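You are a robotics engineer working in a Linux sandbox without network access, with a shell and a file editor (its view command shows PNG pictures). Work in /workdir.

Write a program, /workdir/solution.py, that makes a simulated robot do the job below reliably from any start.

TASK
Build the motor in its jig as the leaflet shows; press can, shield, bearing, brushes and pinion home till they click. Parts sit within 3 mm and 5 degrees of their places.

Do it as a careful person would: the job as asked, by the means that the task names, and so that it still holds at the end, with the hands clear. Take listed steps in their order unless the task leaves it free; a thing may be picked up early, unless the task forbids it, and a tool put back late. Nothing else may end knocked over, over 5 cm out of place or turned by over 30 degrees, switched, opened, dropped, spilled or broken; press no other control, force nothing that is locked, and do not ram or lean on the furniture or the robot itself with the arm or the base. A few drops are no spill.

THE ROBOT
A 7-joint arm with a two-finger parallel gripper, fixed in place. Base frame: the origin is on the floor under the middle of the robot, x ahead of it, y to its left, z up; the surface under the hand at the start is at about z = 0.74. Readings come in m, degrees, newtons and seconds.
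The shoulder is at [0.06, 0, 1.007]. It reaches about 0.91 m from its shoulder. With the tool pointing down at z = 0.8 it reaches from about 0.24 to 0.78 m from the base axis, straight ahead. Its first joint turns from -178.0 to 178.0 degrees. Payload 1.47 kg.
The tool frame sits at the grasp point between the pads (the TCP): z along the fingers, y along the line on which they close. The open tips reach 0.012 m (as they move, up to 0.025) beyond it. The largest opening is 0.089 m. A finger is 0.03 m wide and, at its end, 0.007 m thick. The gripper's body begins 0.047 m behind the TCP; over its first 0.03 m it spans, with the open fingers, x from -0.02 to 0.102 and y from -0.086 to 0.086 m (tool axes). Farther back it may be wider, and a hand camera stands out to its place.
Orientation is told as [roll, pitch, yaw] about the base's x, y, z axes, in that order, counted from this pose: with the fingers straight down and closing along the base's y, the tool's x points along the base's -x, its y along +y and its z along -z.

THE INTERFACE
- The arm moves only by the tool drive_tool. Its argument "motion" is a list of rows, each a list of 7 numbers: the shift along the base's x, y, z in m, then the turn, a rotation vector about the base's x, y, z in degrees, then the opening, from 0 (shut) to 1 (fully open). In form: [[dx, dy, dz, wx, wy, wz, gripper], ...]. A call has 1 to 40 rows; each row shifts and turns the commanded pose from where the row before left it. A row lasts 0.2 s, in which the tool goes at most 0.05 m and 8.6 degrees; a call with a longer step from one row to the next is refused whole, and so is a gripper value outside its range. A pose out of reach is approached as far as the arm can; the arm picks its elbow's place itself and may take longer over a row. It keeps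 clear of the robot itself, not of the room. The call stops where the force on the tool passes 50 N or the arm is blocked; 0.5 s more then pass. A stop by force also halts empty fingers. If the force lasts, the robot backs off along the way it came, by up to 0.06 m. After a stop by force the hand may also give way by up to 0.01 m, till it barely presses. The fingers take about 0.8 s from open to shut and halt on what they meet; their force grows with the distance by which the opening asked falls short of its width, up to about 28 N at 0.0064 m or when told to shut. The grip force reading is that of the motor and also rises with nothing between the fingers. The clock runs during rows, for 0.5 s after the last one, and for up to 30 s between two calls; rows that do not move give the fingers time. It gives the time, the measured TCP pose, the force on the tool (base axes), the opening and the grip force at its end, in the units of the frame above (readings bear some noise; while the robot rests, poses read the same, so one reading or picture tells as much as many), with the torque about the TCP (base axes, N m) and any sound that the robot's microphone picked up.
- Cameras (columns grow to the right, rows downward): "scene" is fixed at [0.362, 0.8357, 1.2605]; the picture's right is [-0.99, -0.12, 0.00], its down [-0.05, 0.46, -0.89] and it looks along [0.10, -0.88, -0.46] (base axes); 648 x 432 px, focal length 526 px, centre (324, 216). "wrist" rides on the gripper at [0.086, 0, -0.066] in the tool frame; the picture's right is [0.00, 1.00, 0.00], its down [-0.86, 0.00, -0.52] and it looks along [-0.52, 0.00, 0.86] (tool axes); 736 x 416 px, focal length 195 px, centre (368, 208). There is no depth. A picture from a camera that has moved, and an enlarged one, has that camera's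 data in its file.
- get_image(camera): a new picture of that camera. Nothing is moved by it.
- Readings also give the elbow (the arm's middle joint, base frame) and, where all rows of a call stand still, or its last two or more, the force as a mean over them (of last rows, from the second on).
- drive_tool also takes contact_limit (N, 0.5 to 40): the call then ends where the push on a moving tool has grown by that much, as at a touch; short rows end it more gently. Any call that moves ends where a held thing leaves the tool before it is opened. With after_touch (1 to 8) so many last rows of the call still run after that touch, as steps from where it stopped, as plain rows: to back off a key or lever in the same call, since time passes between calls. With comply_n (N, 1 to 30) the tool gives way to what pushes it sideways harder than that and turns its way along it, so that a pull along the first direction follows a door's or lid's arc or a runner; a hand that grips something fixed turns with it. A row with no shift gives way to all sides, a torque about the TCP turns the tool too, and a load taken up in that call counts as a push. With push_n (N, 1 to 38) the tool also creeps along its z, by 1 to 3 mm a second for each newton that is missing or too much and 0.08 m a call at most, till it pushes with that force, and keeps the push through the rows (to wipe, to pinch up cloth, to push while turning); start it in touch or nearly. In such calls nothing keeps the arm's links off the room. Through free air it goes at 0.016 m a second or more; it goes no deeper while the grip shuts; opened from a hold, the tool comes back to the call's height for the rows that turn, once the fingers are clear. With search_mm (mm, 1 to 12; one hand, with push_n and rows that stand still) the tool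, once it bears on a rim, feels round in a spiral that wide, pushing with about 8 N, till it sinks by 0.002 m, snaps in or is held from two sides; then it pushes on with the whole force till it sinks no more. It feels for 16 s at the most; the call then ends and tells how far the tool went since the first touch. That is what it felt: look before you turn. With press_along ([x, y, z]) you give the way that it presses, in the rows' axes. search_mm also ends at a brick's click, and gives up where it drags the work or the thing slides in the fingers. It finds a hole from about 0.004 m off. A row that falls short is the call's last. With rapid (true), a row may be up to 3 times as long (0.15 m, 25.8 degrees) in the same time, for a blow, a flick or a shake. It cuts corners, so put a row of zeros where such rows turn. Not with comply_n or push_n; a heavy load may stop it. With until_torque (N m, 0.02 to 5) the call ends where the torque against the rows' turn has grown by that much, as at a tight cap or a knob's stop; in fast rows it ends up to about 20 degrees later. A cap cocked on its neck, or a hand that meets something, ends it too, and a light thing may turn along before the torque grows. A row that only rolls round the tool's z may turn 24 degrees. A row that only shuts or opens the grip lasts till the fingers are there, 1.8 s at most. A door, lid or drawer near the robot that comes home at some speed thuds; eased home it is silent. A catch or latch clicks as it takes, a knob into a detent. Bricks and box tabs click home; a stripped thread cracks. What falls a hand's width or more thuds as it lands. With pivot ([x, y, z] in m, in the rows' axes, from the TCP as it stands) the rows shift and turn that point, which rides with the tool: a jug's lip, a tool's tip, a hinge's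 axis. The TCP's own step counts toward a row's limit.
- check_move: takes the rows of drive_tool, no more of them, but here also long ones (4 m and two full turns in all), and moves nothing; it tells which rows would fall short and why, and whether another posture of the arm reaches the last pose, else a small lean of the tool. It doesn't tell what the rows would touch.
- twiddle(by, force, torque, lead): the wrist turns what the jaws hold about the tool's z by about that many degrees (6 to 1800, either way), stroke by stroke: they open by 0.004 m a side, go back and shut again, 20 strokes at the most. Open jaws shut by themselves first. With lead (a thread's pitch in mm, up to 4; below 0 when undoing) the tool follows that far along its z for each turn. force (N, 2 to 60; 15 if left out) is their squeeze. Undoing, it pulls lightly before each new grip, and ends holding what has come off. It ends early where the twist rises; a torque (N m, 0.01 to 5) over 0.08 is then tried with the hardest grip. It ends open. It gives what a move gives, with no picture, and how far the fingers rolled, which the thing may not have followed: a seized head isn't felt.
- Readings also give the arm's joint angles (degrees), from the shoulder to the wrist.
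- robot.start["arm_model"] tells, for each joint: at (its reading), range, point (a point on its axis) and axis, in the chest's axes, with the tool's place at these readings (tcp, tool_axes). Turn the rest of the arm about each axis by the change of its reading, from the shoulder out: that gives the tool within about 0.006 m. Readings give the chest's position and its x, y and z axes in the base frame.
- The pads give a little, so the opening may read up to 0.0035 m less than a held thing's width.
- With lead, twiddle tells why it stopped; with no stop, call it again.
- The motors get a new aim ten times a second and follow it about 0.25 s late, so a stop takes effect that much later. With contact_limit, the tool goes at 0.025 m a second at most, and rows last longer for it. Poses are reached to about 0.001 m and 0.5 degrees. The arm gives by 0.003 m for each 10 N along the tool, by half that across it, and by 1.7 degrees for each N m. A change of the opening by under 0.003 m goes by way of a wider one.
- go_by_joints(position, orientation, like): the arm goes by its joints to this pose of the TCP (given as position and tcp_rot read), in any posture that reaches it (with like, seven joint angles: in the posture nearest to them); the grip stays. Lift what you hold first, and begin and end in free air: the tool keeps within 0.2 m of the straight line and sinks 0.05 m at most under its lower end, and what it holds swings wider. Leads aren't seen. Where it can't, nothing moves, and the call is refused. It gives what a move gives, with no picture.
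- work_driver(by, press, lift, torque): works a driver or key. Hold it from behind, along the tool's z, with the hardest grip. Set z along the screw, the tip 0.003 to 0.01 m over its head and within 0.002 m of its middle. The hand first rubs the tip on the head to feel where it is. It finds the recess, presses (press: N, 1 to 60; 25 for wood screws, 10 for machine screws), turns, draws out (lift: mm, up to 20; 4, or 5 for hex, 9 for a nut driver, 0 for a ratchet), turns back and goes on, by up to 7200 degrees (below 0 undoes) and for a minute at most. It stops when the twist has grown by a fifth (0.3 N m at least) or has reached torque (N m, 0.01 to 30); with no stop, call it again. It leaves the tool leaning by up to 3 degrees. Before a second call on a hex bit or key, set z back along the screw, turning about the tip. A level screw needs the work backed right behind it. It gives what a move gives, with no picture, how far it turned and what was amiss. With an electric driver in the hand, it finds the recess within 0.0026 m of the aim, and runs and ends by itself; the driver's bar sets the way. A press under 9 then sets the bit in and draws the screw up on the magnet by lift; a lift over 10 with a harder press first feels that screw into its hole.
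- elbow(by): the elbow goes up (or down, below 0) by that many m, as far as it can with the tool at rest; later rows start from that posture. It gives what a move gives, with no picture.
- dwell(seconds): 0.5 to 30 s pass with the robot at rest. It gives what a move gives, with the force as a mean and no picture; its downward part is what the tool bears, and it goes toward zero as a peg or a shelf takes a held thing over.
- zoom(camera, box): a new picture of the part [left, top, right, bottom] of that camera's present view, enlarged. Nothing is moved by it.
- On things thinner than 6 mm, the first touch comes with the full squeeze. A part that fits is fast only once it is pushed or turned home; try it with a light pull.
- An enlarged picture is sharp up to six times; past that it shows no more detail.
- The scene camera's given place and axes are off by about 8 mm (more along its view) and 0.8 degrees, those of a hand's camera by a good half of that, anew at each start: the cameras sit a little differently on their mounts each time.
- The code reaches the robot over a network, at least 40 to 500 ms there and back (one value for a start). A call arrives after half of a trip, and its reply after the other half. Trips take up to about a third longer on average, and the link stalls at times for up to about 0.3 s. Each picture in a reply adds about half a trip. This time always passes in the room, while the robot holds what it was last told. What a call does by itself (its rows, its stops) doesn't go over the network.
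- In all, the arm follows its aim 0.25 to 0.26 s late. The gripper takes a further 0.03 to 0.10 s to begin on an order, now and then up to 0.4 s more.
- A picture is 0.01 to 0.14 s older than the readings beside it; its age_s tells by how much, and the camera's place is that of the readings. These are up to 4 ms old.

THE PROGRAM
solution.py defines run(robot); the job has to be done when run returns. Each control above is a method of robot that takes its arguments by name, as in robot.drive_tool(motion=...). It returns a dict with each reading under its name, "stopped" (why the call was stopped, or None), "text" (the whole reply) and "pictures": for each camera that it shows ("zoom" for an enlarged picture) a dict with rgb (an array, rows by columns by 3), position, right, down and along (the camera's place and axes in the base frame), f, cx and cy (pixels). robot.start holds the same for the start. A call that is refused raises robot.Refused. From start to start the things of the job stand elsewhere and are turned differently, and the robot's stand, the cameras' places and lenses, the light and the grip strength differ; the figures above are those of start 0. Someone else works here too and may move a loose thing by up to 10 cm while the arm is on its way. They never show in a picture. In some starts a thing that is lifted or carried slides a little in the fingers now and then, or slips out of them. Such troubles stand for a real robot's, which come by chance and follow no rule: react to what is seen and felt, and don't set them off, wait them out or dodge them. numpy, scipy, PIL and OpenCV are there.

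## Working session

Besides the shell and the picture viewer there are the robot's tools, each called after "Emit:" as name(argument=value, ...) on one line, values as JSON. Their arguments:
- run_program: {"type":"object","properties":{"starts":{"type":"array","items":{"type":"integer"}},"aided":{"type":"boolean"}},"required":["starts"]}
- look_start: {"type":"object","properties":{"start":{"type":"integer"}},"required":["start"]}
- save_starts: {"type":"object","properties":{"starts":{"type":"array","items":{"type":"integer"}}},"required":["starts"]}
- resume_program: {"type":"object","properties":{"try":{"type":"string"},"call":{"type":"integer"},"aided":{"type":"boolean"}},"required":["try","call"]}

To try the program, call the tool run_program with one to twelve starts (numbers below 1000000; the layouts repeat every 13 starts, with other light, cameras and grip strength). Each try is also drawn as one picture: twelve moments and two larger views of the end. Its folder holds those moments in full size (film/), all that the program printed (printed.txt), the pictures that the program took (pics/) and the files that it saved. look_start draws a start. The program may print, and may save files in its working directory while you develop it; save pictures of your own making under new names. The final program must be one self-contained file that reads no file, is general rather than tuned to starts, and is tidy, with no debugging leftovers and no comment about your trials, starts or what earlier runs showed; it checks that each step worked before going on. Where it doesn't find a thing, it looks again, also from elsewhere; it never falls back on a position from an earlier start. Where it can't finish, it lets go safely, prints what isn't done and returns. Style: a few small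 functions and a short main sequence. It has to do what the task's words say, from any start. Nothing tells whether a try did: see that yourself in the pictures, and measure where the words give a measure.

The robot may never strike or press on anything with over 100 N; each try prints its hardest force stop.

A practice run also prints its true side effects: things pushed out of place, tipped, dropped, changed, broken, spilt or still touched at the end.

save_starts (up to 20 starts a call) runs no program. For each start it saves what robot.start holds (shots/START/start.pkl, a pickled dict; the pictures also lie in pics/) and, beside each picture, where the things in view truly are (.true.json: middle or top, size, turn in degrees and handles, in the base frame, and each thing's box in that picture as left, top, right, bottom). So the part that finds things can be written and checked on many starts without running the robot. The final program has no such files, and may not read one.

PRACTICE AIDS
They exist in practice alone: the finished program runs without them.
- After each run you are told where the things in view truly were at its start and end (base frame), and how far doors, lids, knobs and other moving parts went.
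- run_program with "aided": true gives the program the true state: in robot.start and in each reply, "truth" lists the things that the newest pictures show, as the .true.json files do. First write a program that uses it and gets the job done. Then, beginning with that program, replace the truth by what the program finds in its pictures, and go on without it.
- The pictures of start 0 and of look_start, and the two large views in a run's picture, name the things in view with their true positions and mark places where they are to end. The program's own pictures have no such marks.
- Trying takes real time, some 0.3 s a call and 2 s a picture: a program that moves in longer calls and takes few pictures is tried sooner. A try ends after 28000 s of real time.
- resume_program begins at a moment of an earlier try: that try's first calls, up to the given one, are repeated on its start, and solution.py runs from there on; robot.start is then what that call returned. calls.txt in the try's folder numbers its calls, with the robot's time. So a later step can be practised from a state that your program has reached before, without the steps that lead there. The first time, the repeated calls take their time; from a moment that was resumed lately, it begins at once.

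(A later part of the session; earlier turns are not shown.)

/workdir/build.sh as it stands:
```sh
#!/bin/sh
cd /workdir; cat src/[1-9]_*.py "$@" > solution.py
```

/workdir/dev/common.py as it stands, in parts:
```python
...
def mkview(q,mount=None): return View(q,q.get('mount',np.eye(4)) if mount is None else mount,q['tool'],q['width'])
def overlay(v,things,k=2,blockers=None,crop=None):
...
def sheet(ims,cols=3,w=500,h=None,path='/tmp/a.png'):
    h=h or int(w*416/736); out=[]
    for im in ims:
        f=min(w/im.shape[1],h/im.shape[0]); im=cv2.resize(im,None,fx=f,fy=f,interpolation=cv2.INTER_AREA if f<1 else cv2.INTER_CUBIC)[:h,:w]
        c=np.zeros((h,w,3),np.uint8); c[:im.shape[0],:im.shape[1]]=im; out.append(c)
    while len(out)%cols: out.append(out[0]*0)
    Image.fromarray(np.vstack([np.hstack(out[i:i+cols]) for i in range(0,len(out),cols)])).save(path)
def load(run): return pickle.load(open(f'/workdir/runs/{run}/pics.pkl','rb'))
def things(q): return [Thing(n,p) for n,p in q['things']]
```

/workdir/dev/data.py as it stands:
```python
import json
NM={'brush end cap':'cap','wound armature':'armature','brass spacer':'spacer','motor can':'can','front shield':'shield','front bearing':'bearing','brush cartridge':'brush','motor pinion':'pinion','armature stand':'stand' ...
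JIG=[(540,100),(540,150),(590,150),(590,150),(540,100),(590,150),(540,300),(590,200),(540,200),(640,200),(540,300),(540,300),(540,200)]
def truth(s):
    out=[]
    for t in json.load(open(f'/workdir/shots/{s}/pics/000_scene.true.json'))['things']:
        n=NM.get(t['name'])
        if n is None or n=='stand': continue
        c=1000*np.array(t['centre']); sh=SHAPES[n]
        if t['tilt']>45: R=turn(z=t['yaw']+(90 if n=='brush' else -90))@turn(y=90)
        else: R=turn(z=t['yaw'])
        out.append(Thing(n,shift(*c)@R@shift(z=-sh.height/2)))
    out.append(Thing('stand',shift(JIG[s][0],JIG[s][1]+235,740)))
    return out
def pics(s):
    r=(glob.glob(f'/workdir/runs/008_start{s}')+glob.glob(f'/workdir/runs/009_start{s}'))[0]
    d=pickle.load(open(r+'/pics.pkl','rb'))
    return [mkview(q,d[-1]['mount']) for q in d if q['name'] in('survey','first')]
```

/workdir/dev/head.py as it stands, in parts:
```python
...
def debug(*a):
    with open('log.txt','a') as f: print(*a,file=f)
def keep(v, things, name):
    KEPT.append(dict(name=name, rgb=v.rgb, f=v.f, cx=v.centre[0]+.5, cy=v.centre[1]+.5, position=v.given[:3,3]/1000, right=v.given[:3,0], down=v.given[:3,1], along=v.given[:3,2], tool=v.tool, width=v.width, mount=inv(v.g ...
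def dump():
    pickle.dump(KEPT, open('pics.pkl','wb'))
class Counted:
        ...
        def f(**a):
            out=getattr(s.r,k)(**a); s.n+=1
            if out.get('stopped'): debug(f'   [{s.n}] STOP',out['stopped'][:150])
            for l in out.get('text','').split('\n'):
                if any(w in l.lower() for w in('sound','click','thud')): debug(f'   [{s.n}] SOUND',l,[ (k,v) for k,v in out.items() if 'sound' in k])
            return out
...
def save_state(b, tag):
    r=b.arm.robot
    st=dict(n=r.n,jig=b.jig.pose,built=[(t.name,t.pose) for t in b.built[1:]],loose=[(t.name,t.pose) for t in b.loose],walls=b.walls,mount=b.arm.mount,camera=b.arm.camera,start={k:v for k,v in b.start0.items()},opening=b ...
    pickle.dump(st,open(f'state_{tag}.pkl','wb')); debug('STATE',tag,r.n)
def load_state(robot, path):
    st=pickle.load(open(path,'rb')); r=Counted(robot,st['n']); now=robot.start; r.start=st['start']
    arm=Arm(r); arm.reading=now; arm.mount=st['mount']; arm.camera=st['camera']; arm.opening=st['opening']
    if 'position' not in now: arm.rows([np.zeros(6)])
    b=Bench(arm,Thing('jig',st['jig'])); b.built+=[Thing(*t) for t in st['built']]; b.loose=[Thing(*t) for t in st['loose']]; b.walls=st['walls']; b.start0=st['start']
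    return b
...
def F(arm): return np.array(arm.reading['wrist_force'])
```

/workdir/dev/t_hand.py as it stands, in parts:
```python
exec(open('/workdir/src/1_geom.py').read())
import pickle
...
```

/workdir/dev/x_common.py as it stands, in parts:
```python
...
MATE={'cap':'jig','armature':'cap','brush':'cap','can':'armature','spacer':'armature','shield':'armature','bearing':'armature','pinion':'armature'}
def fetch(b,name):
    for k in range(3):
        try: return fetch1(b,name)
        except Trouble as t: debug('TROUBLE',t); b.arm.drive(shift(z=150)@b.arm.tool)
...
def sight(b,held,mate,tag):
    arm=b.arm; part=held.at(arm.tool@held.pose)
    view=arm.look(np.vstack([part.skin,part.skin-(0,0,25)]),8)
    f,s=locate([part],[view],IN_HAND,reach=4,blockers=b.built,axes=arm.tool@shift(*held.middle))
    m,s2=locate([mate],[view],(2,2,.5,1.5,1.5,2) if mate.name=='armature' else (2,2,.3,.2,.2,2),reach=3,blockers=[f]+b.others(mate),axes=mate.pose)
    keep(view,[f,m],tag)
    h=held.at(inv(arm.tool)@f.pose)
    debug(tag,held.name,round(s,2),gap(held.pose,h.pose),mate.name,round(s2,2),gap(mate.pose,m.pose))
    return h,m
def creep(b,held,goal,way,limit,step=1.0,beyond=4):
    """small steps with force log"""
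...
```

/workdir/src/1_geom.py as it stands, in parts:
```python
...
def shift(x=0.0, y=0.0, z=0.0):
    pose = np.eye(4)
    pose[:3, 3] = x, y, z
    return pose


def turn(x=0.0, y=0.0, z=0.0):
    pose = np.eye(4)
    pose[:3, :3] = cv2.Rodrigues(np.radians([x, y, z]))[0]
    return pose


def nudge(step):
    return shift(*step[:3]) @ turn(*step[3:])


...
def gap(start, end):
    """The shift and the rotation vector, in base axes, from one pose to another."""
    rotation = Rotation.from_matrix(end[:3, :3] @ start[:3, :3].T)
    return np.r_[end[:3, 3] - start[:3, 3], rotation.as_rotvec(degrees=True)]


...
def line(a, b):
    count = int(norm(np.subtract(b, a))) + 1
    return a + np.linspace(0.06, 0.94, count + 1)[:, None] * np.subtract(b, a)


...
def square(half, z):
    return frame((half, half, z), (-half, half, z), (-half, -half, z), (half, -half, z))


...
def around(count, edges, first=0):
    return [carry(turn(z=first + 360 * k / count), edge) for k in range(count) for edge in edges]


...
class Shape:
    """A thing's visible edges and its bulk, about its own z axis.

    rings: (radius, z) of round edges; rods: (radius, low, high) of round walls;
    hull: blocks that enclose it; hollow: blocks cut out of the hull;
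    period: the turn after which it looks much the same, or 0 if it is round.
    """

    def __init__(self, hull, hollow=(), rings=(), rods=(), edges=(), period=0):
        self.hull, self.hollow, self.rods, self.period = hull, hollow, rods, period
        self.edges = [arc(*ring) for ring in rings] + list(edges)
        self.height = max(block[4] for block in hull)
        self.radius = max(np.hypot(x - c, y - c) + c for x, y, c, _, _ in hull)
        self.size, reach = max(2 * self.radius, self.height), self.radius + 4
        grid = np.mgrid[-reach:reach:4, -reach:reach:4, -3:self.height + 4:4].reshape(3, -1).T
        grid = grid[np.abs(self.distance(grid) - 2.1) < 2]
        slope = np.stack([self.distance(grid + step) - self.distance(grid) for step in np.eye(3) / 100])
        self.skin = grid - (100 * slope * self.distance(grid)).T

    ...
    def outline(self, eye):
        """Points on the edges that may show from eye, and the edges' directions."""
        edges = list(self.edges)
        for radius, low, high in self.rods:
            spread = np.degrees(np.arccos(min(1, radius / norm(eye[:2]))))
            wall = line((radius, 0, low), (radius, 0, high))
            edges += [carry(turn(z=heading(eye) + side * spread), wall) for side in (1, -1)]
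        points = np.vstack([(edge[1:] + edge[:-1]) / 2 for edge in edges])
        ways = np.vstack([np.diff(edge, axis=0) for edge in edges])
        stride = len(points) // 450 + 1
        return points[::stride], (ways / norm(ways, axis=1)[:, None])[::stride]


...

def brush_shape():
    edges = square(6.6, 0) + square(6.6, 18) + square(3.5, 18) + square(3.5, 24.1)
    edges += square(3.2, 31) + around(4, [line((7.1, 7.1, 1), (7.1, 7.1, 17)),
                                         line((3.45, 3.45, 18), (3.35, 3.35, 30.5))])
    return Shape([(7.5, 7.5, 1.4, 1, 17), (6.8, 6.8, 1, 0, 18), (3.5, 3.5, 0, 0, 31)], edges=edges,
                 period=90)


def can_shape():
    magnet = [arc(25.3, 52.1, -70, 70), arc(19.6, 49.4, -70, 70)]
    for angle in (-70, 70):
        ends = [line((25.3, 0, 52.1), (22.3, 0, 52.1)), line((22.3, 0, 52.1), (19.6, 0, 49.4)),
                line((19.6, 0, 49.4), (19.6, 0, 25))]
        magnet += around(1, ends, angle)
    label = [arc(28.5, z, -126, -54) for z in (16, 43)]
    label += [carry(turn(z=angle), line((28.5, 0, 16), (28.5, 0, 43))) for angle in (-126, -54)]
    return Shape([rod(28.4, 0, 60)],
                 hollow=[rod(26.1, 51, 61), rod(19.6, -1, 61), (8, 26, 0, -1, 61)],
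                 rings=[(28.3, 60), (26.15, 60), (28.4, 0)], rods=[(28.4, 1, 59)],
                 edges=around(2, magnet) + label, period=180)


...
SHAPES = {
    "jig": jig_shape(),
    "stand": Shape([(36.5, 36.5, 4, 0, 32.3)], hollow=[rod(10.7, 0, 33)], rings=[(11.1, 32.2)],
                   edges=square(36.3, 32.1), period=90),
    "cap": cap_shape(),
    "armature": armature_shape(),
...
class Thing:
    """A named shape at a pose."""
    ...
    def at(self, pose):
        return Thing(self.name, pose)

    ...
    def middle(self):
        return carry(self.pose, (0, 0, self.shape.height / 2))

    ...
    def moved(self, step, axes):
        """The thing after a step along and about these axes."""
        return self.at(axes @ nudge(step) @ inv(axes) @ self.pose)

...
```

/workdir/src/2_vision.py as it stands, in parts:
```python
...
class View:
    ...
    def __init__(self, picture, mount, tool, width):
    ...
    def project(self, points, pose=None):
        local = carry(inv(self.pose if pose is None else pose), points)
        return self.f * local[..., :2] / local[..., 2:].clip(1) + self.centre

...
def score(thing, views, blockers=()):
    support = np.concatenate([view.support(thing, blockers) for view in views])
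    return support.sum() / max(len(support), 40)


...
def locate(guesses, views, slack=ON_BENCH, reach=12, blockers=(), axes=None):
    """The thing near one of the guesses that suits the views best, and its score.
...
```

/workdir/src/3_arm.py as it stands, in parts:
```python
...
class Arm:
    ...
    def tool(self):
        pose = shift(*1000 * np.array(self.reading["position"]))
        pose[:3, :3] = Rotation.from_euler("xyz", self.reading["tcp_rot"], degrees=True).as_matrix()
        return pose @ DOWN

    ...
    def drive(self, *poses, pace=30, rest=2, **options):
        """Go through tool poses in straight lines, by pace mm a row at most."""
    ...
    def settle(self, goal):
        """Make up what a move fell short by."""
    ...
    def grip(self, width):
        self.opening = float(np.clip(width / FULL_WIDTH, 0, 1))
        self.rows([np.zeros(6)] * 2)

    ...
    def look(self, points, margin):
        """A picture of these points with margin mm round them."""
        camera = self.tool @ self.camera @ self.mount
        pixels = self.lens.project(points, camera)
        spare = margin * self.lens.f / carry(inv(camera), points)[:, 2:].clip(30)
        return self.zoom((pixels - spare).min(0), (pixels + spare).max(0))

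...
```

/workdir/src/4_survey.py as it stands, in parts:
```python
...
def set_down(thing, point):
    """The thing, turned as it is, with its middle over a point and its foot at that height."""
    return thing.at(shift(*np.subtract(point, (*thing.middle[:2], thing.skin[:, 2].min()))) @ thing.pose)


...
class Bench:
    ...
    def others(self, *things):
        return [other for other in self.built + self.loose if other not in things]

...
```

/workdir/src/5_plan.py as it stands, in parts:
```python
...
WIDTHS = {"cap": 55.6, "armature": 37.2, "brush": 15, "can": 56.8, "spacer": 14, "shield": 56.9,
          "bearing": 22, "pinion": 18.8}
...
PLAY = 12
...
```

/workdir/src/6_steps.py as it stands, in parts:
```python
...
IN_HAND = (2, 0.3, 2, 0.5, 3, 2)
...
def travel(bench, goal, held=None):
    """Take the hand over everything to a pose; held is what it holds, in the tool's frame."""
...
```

View /tmp/a.png

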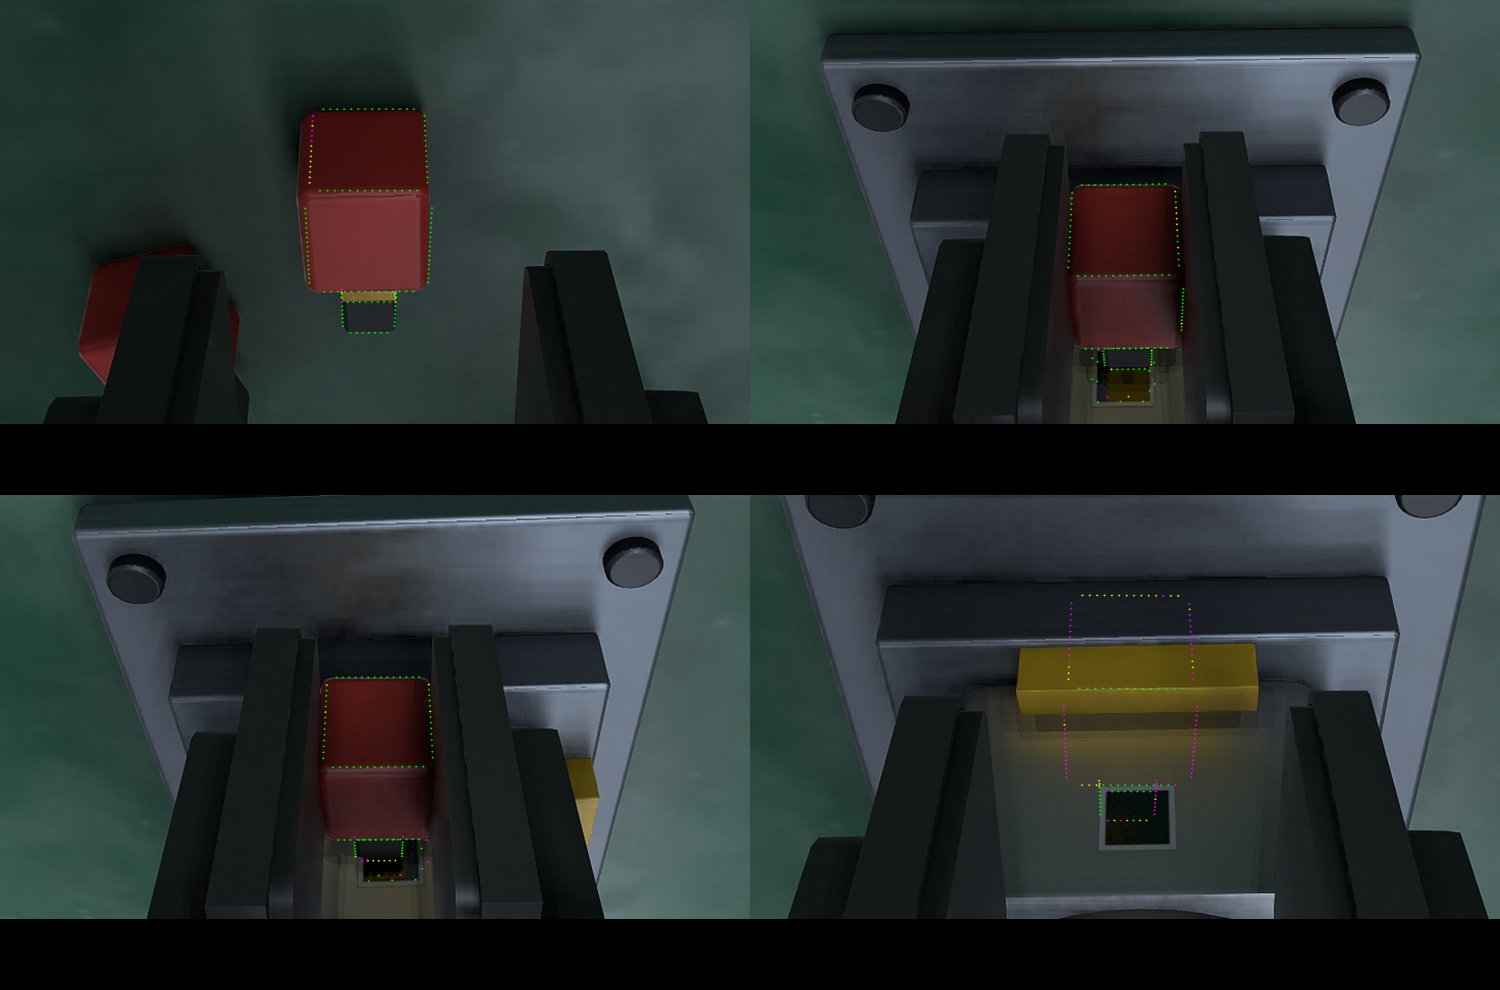

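```bash
cd /workdir && python3 - <<'E'
g=open('src/1_geom.py').read()
g=g.replace('''    rings: (radius, z) of round edges; rods: (radius, low, high) of round walls;
''','''    rings: (radius, z) of round edges; rods: (radius, low, high) of round walls;
    fillets: rounded edges, as the points on their axis and the step from there to their crest;
''')
g=g.replace('''    def __init__(self, hull, hollow=(), rings=(), rods=(), edges=(), period=0):
        self.hull, self.hollow, self.rods, self.period = hull, hollow, rods, period
''','''    def __init__(self, hull, hollow=(), rings=(), rods=(), edges=(), fillets=(), period=0):
        self.hull, self.hollow, self.rods, self.fillets, self.period = hull, hollow, rods, fillets, period
''')
g=g.replace('''        points = np.vstack([(edge[1:] + edge[:-1]) / 2 for edge in edges])
''','''        for axis, crest in self.fillets:
            rim = np.cross(axis[-1] - axis[0], eye - axis[0])
            rim *= np.sign(rim @ crest) * norm(crest) / norm(rim)
            edges.append(axis + (rim if rim @ crest > 0.6 * crest @ crest else crest))
        points = np.vstack([(edge[1:] + edge[:-1]) / 2 for edge in edges])
''')
a=g.index('def brush_shape'); b=g.index('def can_shape')
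g=g[:a]+'''def brush_shape(half=7.5, r=1.4, top=18, low=0):
    edges = square(3.5, 18) + square(3.5, 24.1) + square(3.2, 31)
    edges += around(4, [line((3.45, 3.45, 18), (3.35, 3.35, 30.5))])
    c, k = half - r, r * 0.707
    axes = [line((c, c, low + r), (c, c, top - r)), line((c, -c, low + r), (c, c, low + r)),
            line((c, -c, top - r), (c, c, top - r))]
    fillets = list(zip(around(4, axes), around(4, [(k, k, 0), (k, 0, -k), (k, 0, k)])))
    return Shape([(7.5, 7.5, 1.6, 1, 17), (6.5, 6.5, 1, 0, 18), (3.5, 3.5, 0.5, 0, 31)], edges=edges,
                 fillets=fillets, period=90)


'''+g[b:]
open('src/1_geom.py','w').write(g)
v=open('src/2_vision.py').read()
v=v.replace("max(len(support), 40)","max(len(support), 25)")
open('src/2_vision.py','w').write(v)
E
cat > dev/t9.py <<'E'
exec(open('/workdir/dev/common.py').read()); exec(open('/workdir/dev/data.py').read())
Q=[q for q in load('014_start1') if q['name'] in('pregrasp','hover')][1:]
d=pickle.load(open('runs/006_start10/pics.pkl','rb'))[21:25]
M=nudge(np.array([-4.96,-1.56,6.,-0.49,-0.6,0.14]))
items=[(mkview(q),things(q)[0]) for q in Q]
items[1]=(items[1][0],items[1][1].moved(np.array([-1.63,0,1.66,0,0,0]),items[1][0].tool))
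for q in d:
    q['tool']=shift(z=5000); q['width']=88; v=mkview(q,M); t=min(truth(10),key=lambda t:norm(v.project(t.middle[None])[0]-v.size/2)); items.append((v,set_down(t,(*t.middle[:2],740))))
for half,r in ((7.5,1.0),(7.5,1.4),(7.5,1.8),(7.4,1.4),(7.6,1.4)):
    SHAPES['brush']=brush_shape(half,r); row=[];ims=[]
    for v,t in items:
        t=Thing('brush',t.pose); f,s=locate([t],[v],(5,5,5,.3,.3,3),reach=2); row.append((s,f.middle[2]-t.middle[2])); ims.append(overlay(v,[f],3,crop=60))
    print(half,r,np.array(row).T)
    if (half,r)==(7.5,1.4): sheet(ims,4,380,420)
E
python3 dev/t9.py
```

```text
7.5 1.0 [[ 0.76  0.63  0.8   0.63  0.75  0.68  0.78]
 [-1.83 -1.06 -0.94 -3.49 -3.19 -2.26 -2.81]]
7.5 1.4 [[ 0.78  0.67  0.8   0.64  0.74  0.69  0.79]
 [-0.44 -0.13 -0.67 -2.44 -2.29 -1.51 -1.69]]
7.5 1.8 [[ 0.78  0.73  0.82  0.64  0.75  0.69  0.79]
 [-0.01  0.73 -0.2  -1.3  -1.02 -0.35 -0.78]]
7.4 1.4 [[ 0.77  0.72  0.81  0.64  0.74  0.68  0.79]
 [-0.37  0.39  0.22 -1.72 -1.44 -0.59 -0.41]]
7.6 1.4 [[ 0.77  0.61  0.79  0.63  0.74  0.67  0.79]
 [-1.39 -0.68 -1.54 -3.04 -2.33 -2.28 -2.42]]
```

View /tmp/a.png

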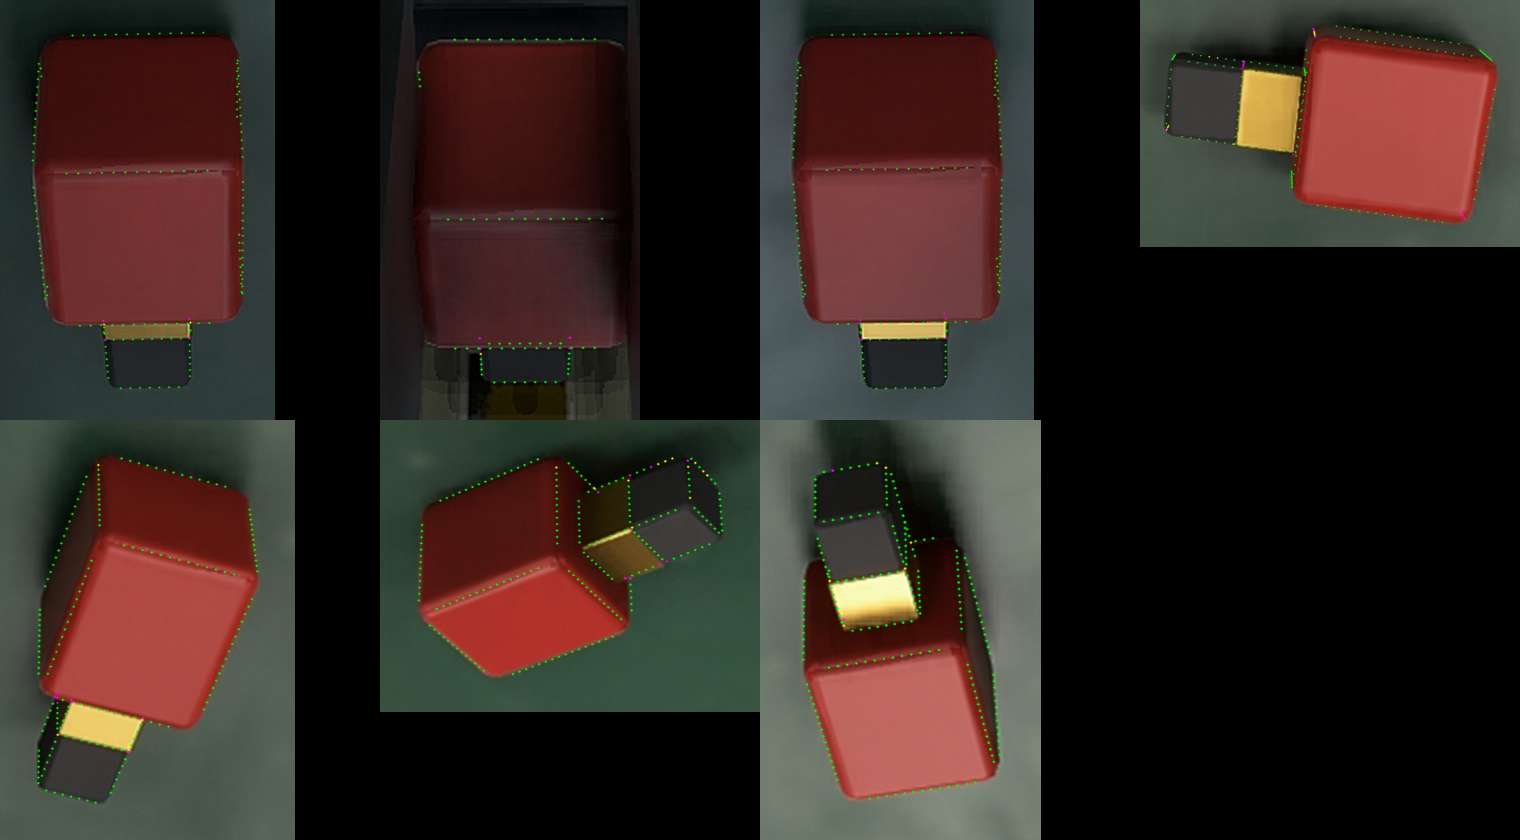

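```bash
cd /workdir && sed -i 's/def brush_shape(half=7.5, r=1.4, top=18, low=0)/def brush_shape(half=7.45, r=1.8, top=18, low=0)/' src/1_geom.py && python3 - <<'E'
s=open('dev/x_common.py').read()
s=s.replace("    f,s=locate([part],[view],IN_HAND,reach=4,blockers=b.built,axes=arm.tool@shift(*held.middle))\n",'''    ray=held.middle-(arm.camera@arm.mount)[:3,3]
    axes=arm.tool@shift(*held.middle)@turn(y=np.degrees(np.arctan2(ray[0],ray[2])))
    f,s=locate([part],[view],(2,.4,.15,.5,1,.7),reach=4,blockers=b.built,axes=axes)
    f2,s2=locate([part],[view],(5,.4,5,.5,5,.7),reach=8,blockers=b.built,axes=axes); debug('  loose',round(s2,2),gap(held.pose,inv(arm.tool)@f2.pose))
''')
s+='''
def whole(b,name,limit=24,beyond=2,start=5,pre=None):
    arm=b.arm
    for k in range(3):
        held,goal,way=fetch(b,name)
        mate=[t for t in b.built if t.name==MATE[name]][0]
        hover=shift(*way)@goal@inv(held.pose)
        try: travel(b,hover,held); break
        except Trouble as t:
            debug('LOST',t,arm.tool[:3,3]); b.loose.append(held.at(arm.tool@held.pose)); arm.drive(shift(z=130)@arm.tool)
    arm.settle(hover); debug('hover',gap(hover,arm.tool))
    held,m=sight(b,held,mate,'hover')
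    if name in('brush','armature','can'): goal=shift(*(m.pose-b.jig.pose)[:2,3],0)@goal if name!='can' else shift(*(b.built[1].pose-b.jig.pose)[:2,3],0)@goal
    else: goal=shift(*(m.pose-b.jig.pose)[:2,3],0)@goal
    arm.settle(shift(*way)@goal@inv(held.pose))
    arm.drive(shift(*way/norm(way)*start)@goal@inv(held.pose),pace=3,contact_limit=5)
    debug('in',gap(goal,arm.tool@held.pose),F(arm))
    creep(b,held,goal,way,limit,1.0,beyond)
    held,m=sight(b,held,mate,'home')
    part=held.at(arm.tool@held.pose)
    debug('part',gap(goal,part.pose))
    arm.grip(WIDTHS[name]+PLAY); b.built.append(part)
    debug('opened',gap(goal,arm.tool@held.pose))
    out=way/norm(way)*20
    arm.drive(shift(*out)@arm.tool,shift(*out+(0,0,20))@arm.tool)
    v=arm.look(part.skin,10); p,s=locate([part],[v],(3,3,3,2,2,3),reach=8,blockers=b.others(part)); keep(v,[p],'after')
    debug('after',round(s,2),gap(goal,p.pose)); part.pose=goal
    arm.drive(shift(z=120)@arm.tool)
    save_state(b,name)
'''
open('dev/x_common.py','w').write(s)
E
cat > dev/tail_x.py <<'E'

def run(robot):
    try:
        b=load_state(robot,'/workdir/runs/011_start1/state_armature.pkl'); arm=b.arm
        b.built[-1].pose=b.built[-2].pose@shift(z=2.3)
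        for name in ('brush','brush'): whole(b,name)
    finally: dump()
E
./build.sh dev/head.py dev/x_common.py dev/tail_x.py
```

```text
(no output)
```

Emit:
resume_program(try="011_start1", call=139)

```text
start 1: the program ran to its end; ended at 379 s after 116 calls; force stops 0; side effects: none; picture: runs/015_start1/film.png
truly, at the start (base frame, m): brush end cap middle [0.457, 0.281, 0.76], turned -123.0 degrees; wound armature middle [0.662, 0.245, 0.759], turned -165.0 degrees; brass spacer middle [0.506, -0.155, 0.745], turned 3.0 degrees; motor can middle [0.425, 0.067, 0.77], turned 136.0 degrees; front shield middle [0.675, 0.088, 0.749], turned -140.0 degrees; front bearing middle [0.381, 0.174, 0.745], turned -145.0 degrees; brush cartridge middle [0.607, 0.007, 0.747], turned 13.0 degrees; brush cartridge middle [0.586, -0.087, 0.747], turned -2.0 degrees; motor pinion middle [0.547, 0.045, 0.748], turned 100.0 degrees
truly, at the end (base frame, m): brush end cap middle [0.54, 0.15, 0.78], turned 90.0 degrees; wound armature middle [0.54, 0.15, 0.827], turned -47.0 degrees; brass spacer middle [0.506, -0.155, 0.745], turned 3.0 degrees; motor can middle [0.425, 0.067, 0.77], turned 136.0 degrees; front shield middle [0.675, 0.088, 0.749], turned -140.0 degrees; front bearing middle [0.381, 0.174, 0.745], turned -145.0 degrees; brush cartridge middle [0.54, 0.18, 0.783], turned -180.0 degrees; brush cartridge middle [0.54, 0.119, 0.783], turned 0.0 degrees; motor pinion middle [0.547, 0.045, 0.748], turned 100.0 degrees; armature stand middle [0.54, 0.385, 0.756], turned -90.0 degrees; leaflet middle [0.899, 0.017, 0.873], turned -86.0 degrees
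```

```bash
cd /workdir && ls -d runs/* | tail -1; grep -v '  id ' $(ls -d runs/* | tail -1)/log.txt
```

```text
runs/015_start1
pregrasp brush 0.03 [ 0.56  8.5   0.    0.   -0.    0.75]
TROUBLE the brush is no longer where it was
pregrasp brush 0.79 [ 0.85  0.92 -0.13  0.01  0.01 -0.46]
down [-0.24 -0.34  1.37  0.21  0.27 -0.34]
settled [-0.24 -0.34 -0.53 -0.02 -0.11  0.18]
grip 14.7 28.2 [-0.14 -0.34 -0.33 -0.02 -0.11  0.18] [0.0, -0.2, -0.3]
hover [-0.52  0.63 -0.73  0.32 -0.18  0.25]
  loose 0.72 [ 1.41  0.07 -1.54 -0.15  0.18  0.11]
hover brush 0.68 [-0.16  0.01 -0.14 -0.11 -0.35  0.09] cap 0.33 [ 0.42 -0.49 -0.05  0.01  0.01  0.17]
   [169] STOP stopped in row 6: the force on the tool changed by as much as was asked; the commanded pose now lies on the row's line, as far along as the tool got
in [ 0.47 -9.99  1.12  0.17 -0.16 -0.13] [-2.5  0.9  1.6]
  creep [  0.47 -10.44   0.9   -0.24   0.14  -0.17] [ 2.78 -1.53 -1.18] 14.7
  creep [ 0.62 -9.25  1.3  -0.24  0.23 -0.05] [ 0.89 -2.19 -0.61] 14.7
  creep [ 0.46 -8.81  1.1  -0.14  0.14 -0.07] [ 0.8  -3.11  0.82] 14.7
  creep [ 0.62 -7.75  1.1  -0.24  0.23 -0.05] [ 0.05 -3.67  0.96] 14.7
  creep [ 0.62 -6.01  1.   -0.14  0.23 -0.05] [ 0.26 -3.35  0.97] 14.7
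  creep [ 0.47 -5.74  1.   -0.24  0.14 -0.17] [ 1.18 -3.38  1.01] 14.7
  creep [ 0.47 -5.64  1.1  -0.24  0.14 -0.17] [ 1.33 -3.69  0.59] 14.7
  creep [ 0.73 -5.14  1.3  -0.24  0.23 -0.15] [-0.08 -4.48  1.02] 14.7
  creep [ 0.44 -4.24  1.3  -0.24  0.23 -0.25] [ 0.25 -5.53  1.65] 14.7
  creep [ 0.44 -3.88  1.29 -0.34  0.23 -0.25] [-0.08 -6.55  1.36] 14.7
  creep [ 0.44 -3.78  1.29 -0.34  0.23 -0.25] [-0.26 -6.55  1.37] 14.7
  creep [ 0.6  -3.48  1.09 -0.34  0.33 -0.23] [-1.67 -7.5   1.79] 14.7
  creep [ 0.54 -3.12  1.18 -0.44  0.23 -0.35] [-0.06 -8.09  1.47] 14.7
  creep [ 0.2  -0.88  1.19 -0.34  0.33 -0.23] [-0.69 -7.55  1.43] 14.7
  creep [ 0.54  0.52  1.19 -0.34  0.23 -0.25] [-0.07 -7.01  1.54] 14.7
  creep [ 0.24  1.22  1.29 -0.34  0.23 -0.35] [ 0.1  -8.23  1.28] 14.7
  creep [ 0.24  1.22  1.29 -0.34  0.23 -0.35] [-0.25 -9.2   1.5 ] 14.7
  creep [ 0.3   1.28  1.28 -0.44  0.33 -0.33] [ -1.72 -10.46   2.11] 14.7
  creep [ 0.34  1.32  1.29 -0.34  0.23 -0.25] [ -1.33 -11.69   2.33] 14.7
  creep [ 0.28  1.32  1.29 -0.34  0.14 -0.37] [  0.05 -12.99   1.75] 14.7
  creep [ 0.24  1.32  1.29 -0.34  0.23 -0.35] [ -1.14 -13.48   1.93] 14.7
  creep [ 0.25  1.38  1.38 -0.44  0.23 -0.45] [ -1.46 -15.48   2.54] 14.7
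  creep [ 0.16  1.34  1.48 -0.54  0.23 -0.55] [ -1.86 -17.15   2.71] 14.7
  creep [ 0.22  1.44  1.48 -0.54  0.33 -0.53] [ -2.6  -18.65   2.9 ] 14.7
  creep [ 0.16  1.41  1.57 -0.64  0.23 -0.65] [ -1.57 -19.24   2.49] 14.7
  creep [ 0.12  1.41  1.57 -0.64  0.33 -0.63] [ -2.42 -20.66   3.19] 14.7
  creep [ 0.13  1.47  1.66 -0.74  0.33 -0.73] [ -2.75 -22.35   3.19] 15.2
  creep [ 0.34  1.53  1.86 -0.83  0.33 -0.83] [ -2.34 -23.86   3.1 ] 15.2
  creep [ 0.3   1.63  1.96 -0.83  0.43 -0.81] [ -3.34 -24.92   4.09] 15.2
  loose 0.73 [-0.09  0.01  0.28 -0.06 -0.15  0.04]
home brush 0.73 [ 0.07  0.    0.13 -0.05 -0.11  0.03] cap 0.17 [-0.28 -0.83 -0.04  0.04  0.02 -1.1 ]
part [ 0.29  1.59  1.82 -0.73  0.49 -0.83]
opened [ 0.29  1.29  1.32 -0.73  0.49 -0.83]
after 0.78 [ 0.12  0.37  1.43  0.99 -0.62 -0.58]
STATE brush 203
pregrasp brush 0.82 [ 1.12  0.78 -0.01 -0.06 -0.    0.15]
down [-0.35 -0.75 -0.82  0.18 -0.07  0.35]
settled [-0.25 -0.15 -0.12 -0.3   0.22 -0.16]
grip 14.9 27.6 [-0.35 -0.15 -0.12 -0.3   0.22 -0.16] [0.4, -0.8, 0.1]
hover [-0.28  0.24 -0.04  0.02 -0.18  0.26]
  loose 0.76 [ 1.33 -0.36 -1.21 -0.13  0.43  0.23]
hover brush 0.7 [-0.01 -0.5  -0.01 -0.05 -0.01  0.  ] cap 0.33 [ 0.11  0.57 -0.07 -0.02  0.    0.04]
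   [223] STOP stopped in row 6: the force on the tool changed by as much as was asked; the commanded pose now lies on the row's line, as far along as the tool got
in [ 0.11 10.03  0.76  0.11  0.06 -0.09] [ 0.  -1.  -0.4]
  creep [ 0.01 10.43  0.76  0.11  0.06  0.01] [-0.02  0.83  0.72] 14.9
  creep [ 0.41  9.57  0.75  0.21  0.06 -0.09] [-0.56  2.21  0.52] 14.9
  creep [ 0.21  8.57  1.05  0.21  0.06 -0.09] [-0.72  3.31  0.42] 14.9
  creep [ 0.51  7.77  0.95  0.21  0.06 -0.09] [-1.11  3.23  0.28] 14.9
  creep [ 0.27  6.23  0.96  0.11  0.16 -0.11] [-2.04  3.36  0.96] 14.9
  creep [ 0.27  5.73  0.96  0.11  0.16 -0.11] [-1.7   2.92  1.44] 14.9
  creep [ 0.31  5.21  0.85  0.31  0.06 -0.09] [-1.2   3.76  0.57] 14.9
  creep [ 0.37  4.81  0.85  0.31  0.16 -0.11] [-2.27  4.28  0.57] 14.9
  creep [0.12 4.45 1.04 0.41 0.06 0.01] [-1.38  5.56 -0.29] 14.9
  creep [ 0.06  3.99  1.03  0.51 -0.03  0.13] [-0.57  6.29  0.71] 14.9
  creep [ 0.36  3.49  1.03  0.51 -0.03  0.13] [-1.84  7.23  0.9 ] 14.9
  creep [ 0.3   3.02  1.13  0.61 -0.13  0.15] [-0.29  8.22  0.47] 14.9
  creep [ 0.31  2.82  1.03  0.61 -0.13  0.25] [0.22 8.92 0.03] 14.9
  creep [ 0.36 -0.41  1.13  0.51 -0.03  0.13] [-0.42  7.1   0.67] 14.9
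  creep [ 0.36 -0.41  1.13  0.51 -0.03  0.13] [-0.92  7.31  0.49] 14.9
  creep [ 0.2  -1.21  1.13  0.51 -0.13  0.15] [ 0.35  7.08 -0.54] 14.9
  creep [ 0.2  -1.38  1.43  0.61 -0.13  0.15] [0.   8.62 0.12] 14.9
  creep [ 0.2  -1.38  1.63  0.61 -0.13  0.15] [0.37 9.08 0.15] 14.9
  creep [ 0.11 -1.4   1.91  0.81 -0.13  0.25] [-0.21 10.48  0.08] 14.9
  creep [ 0.1  -1.52  2.3   1.01 -0.13  0.25] [-0.52 11.83 -0.18] 14.9
  creep [ 0.1  -1.52  2.4   1.01 -0.13  0.25] [ 0.23 12.1  -0.06] 14.9
  creep [ 0.31 -1.82  2.3   1.01 -0.13  0.35] [-0.93 13.27  0.25] 14.9
  creep [ 0.25 -1.97  2.78  1.41 -0.23  0.47] [-0.41 15.38  0.56] 14.9
  creep [ 0.25 -1.91  2.69  1.31 -0.23  0.47] [-0.23 16.05  1.36] 14.9
  creep [-0.05 -1.87  2.78  1.41 -0.23  0.47] [-0.79 17.46  1.26] 14.9
  creep [-0.01 -1.87  2.78  1.41 -0.33  0.49] [-0.69 17.27  1.28] 14.9
  creep [ 0.06 -2.25  3.76  1.71 -0.23  0.57] [-0.68 19.06  0.16] 14.9
  loose 0.74 [-0.53 -0.01  1.05 -0.05 -1.53  0.02]
home brush 0.73 [-0.07 -0.02 -0.16 -0.1   0.39  0.05] cap 0.28 [-1.43  3.86 -0.19 -0.07 -0.02  0.09]
part [ 0.04 -2.29  3.93  2.1  -0.33  0.53]
opened [ 0.13 -1.81  4.12  2.3  -0.34  0.33]
after 0.78 [ 0.1   0.45  2.71  2.78 -0.6   0.37]
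STATE brush 255
```

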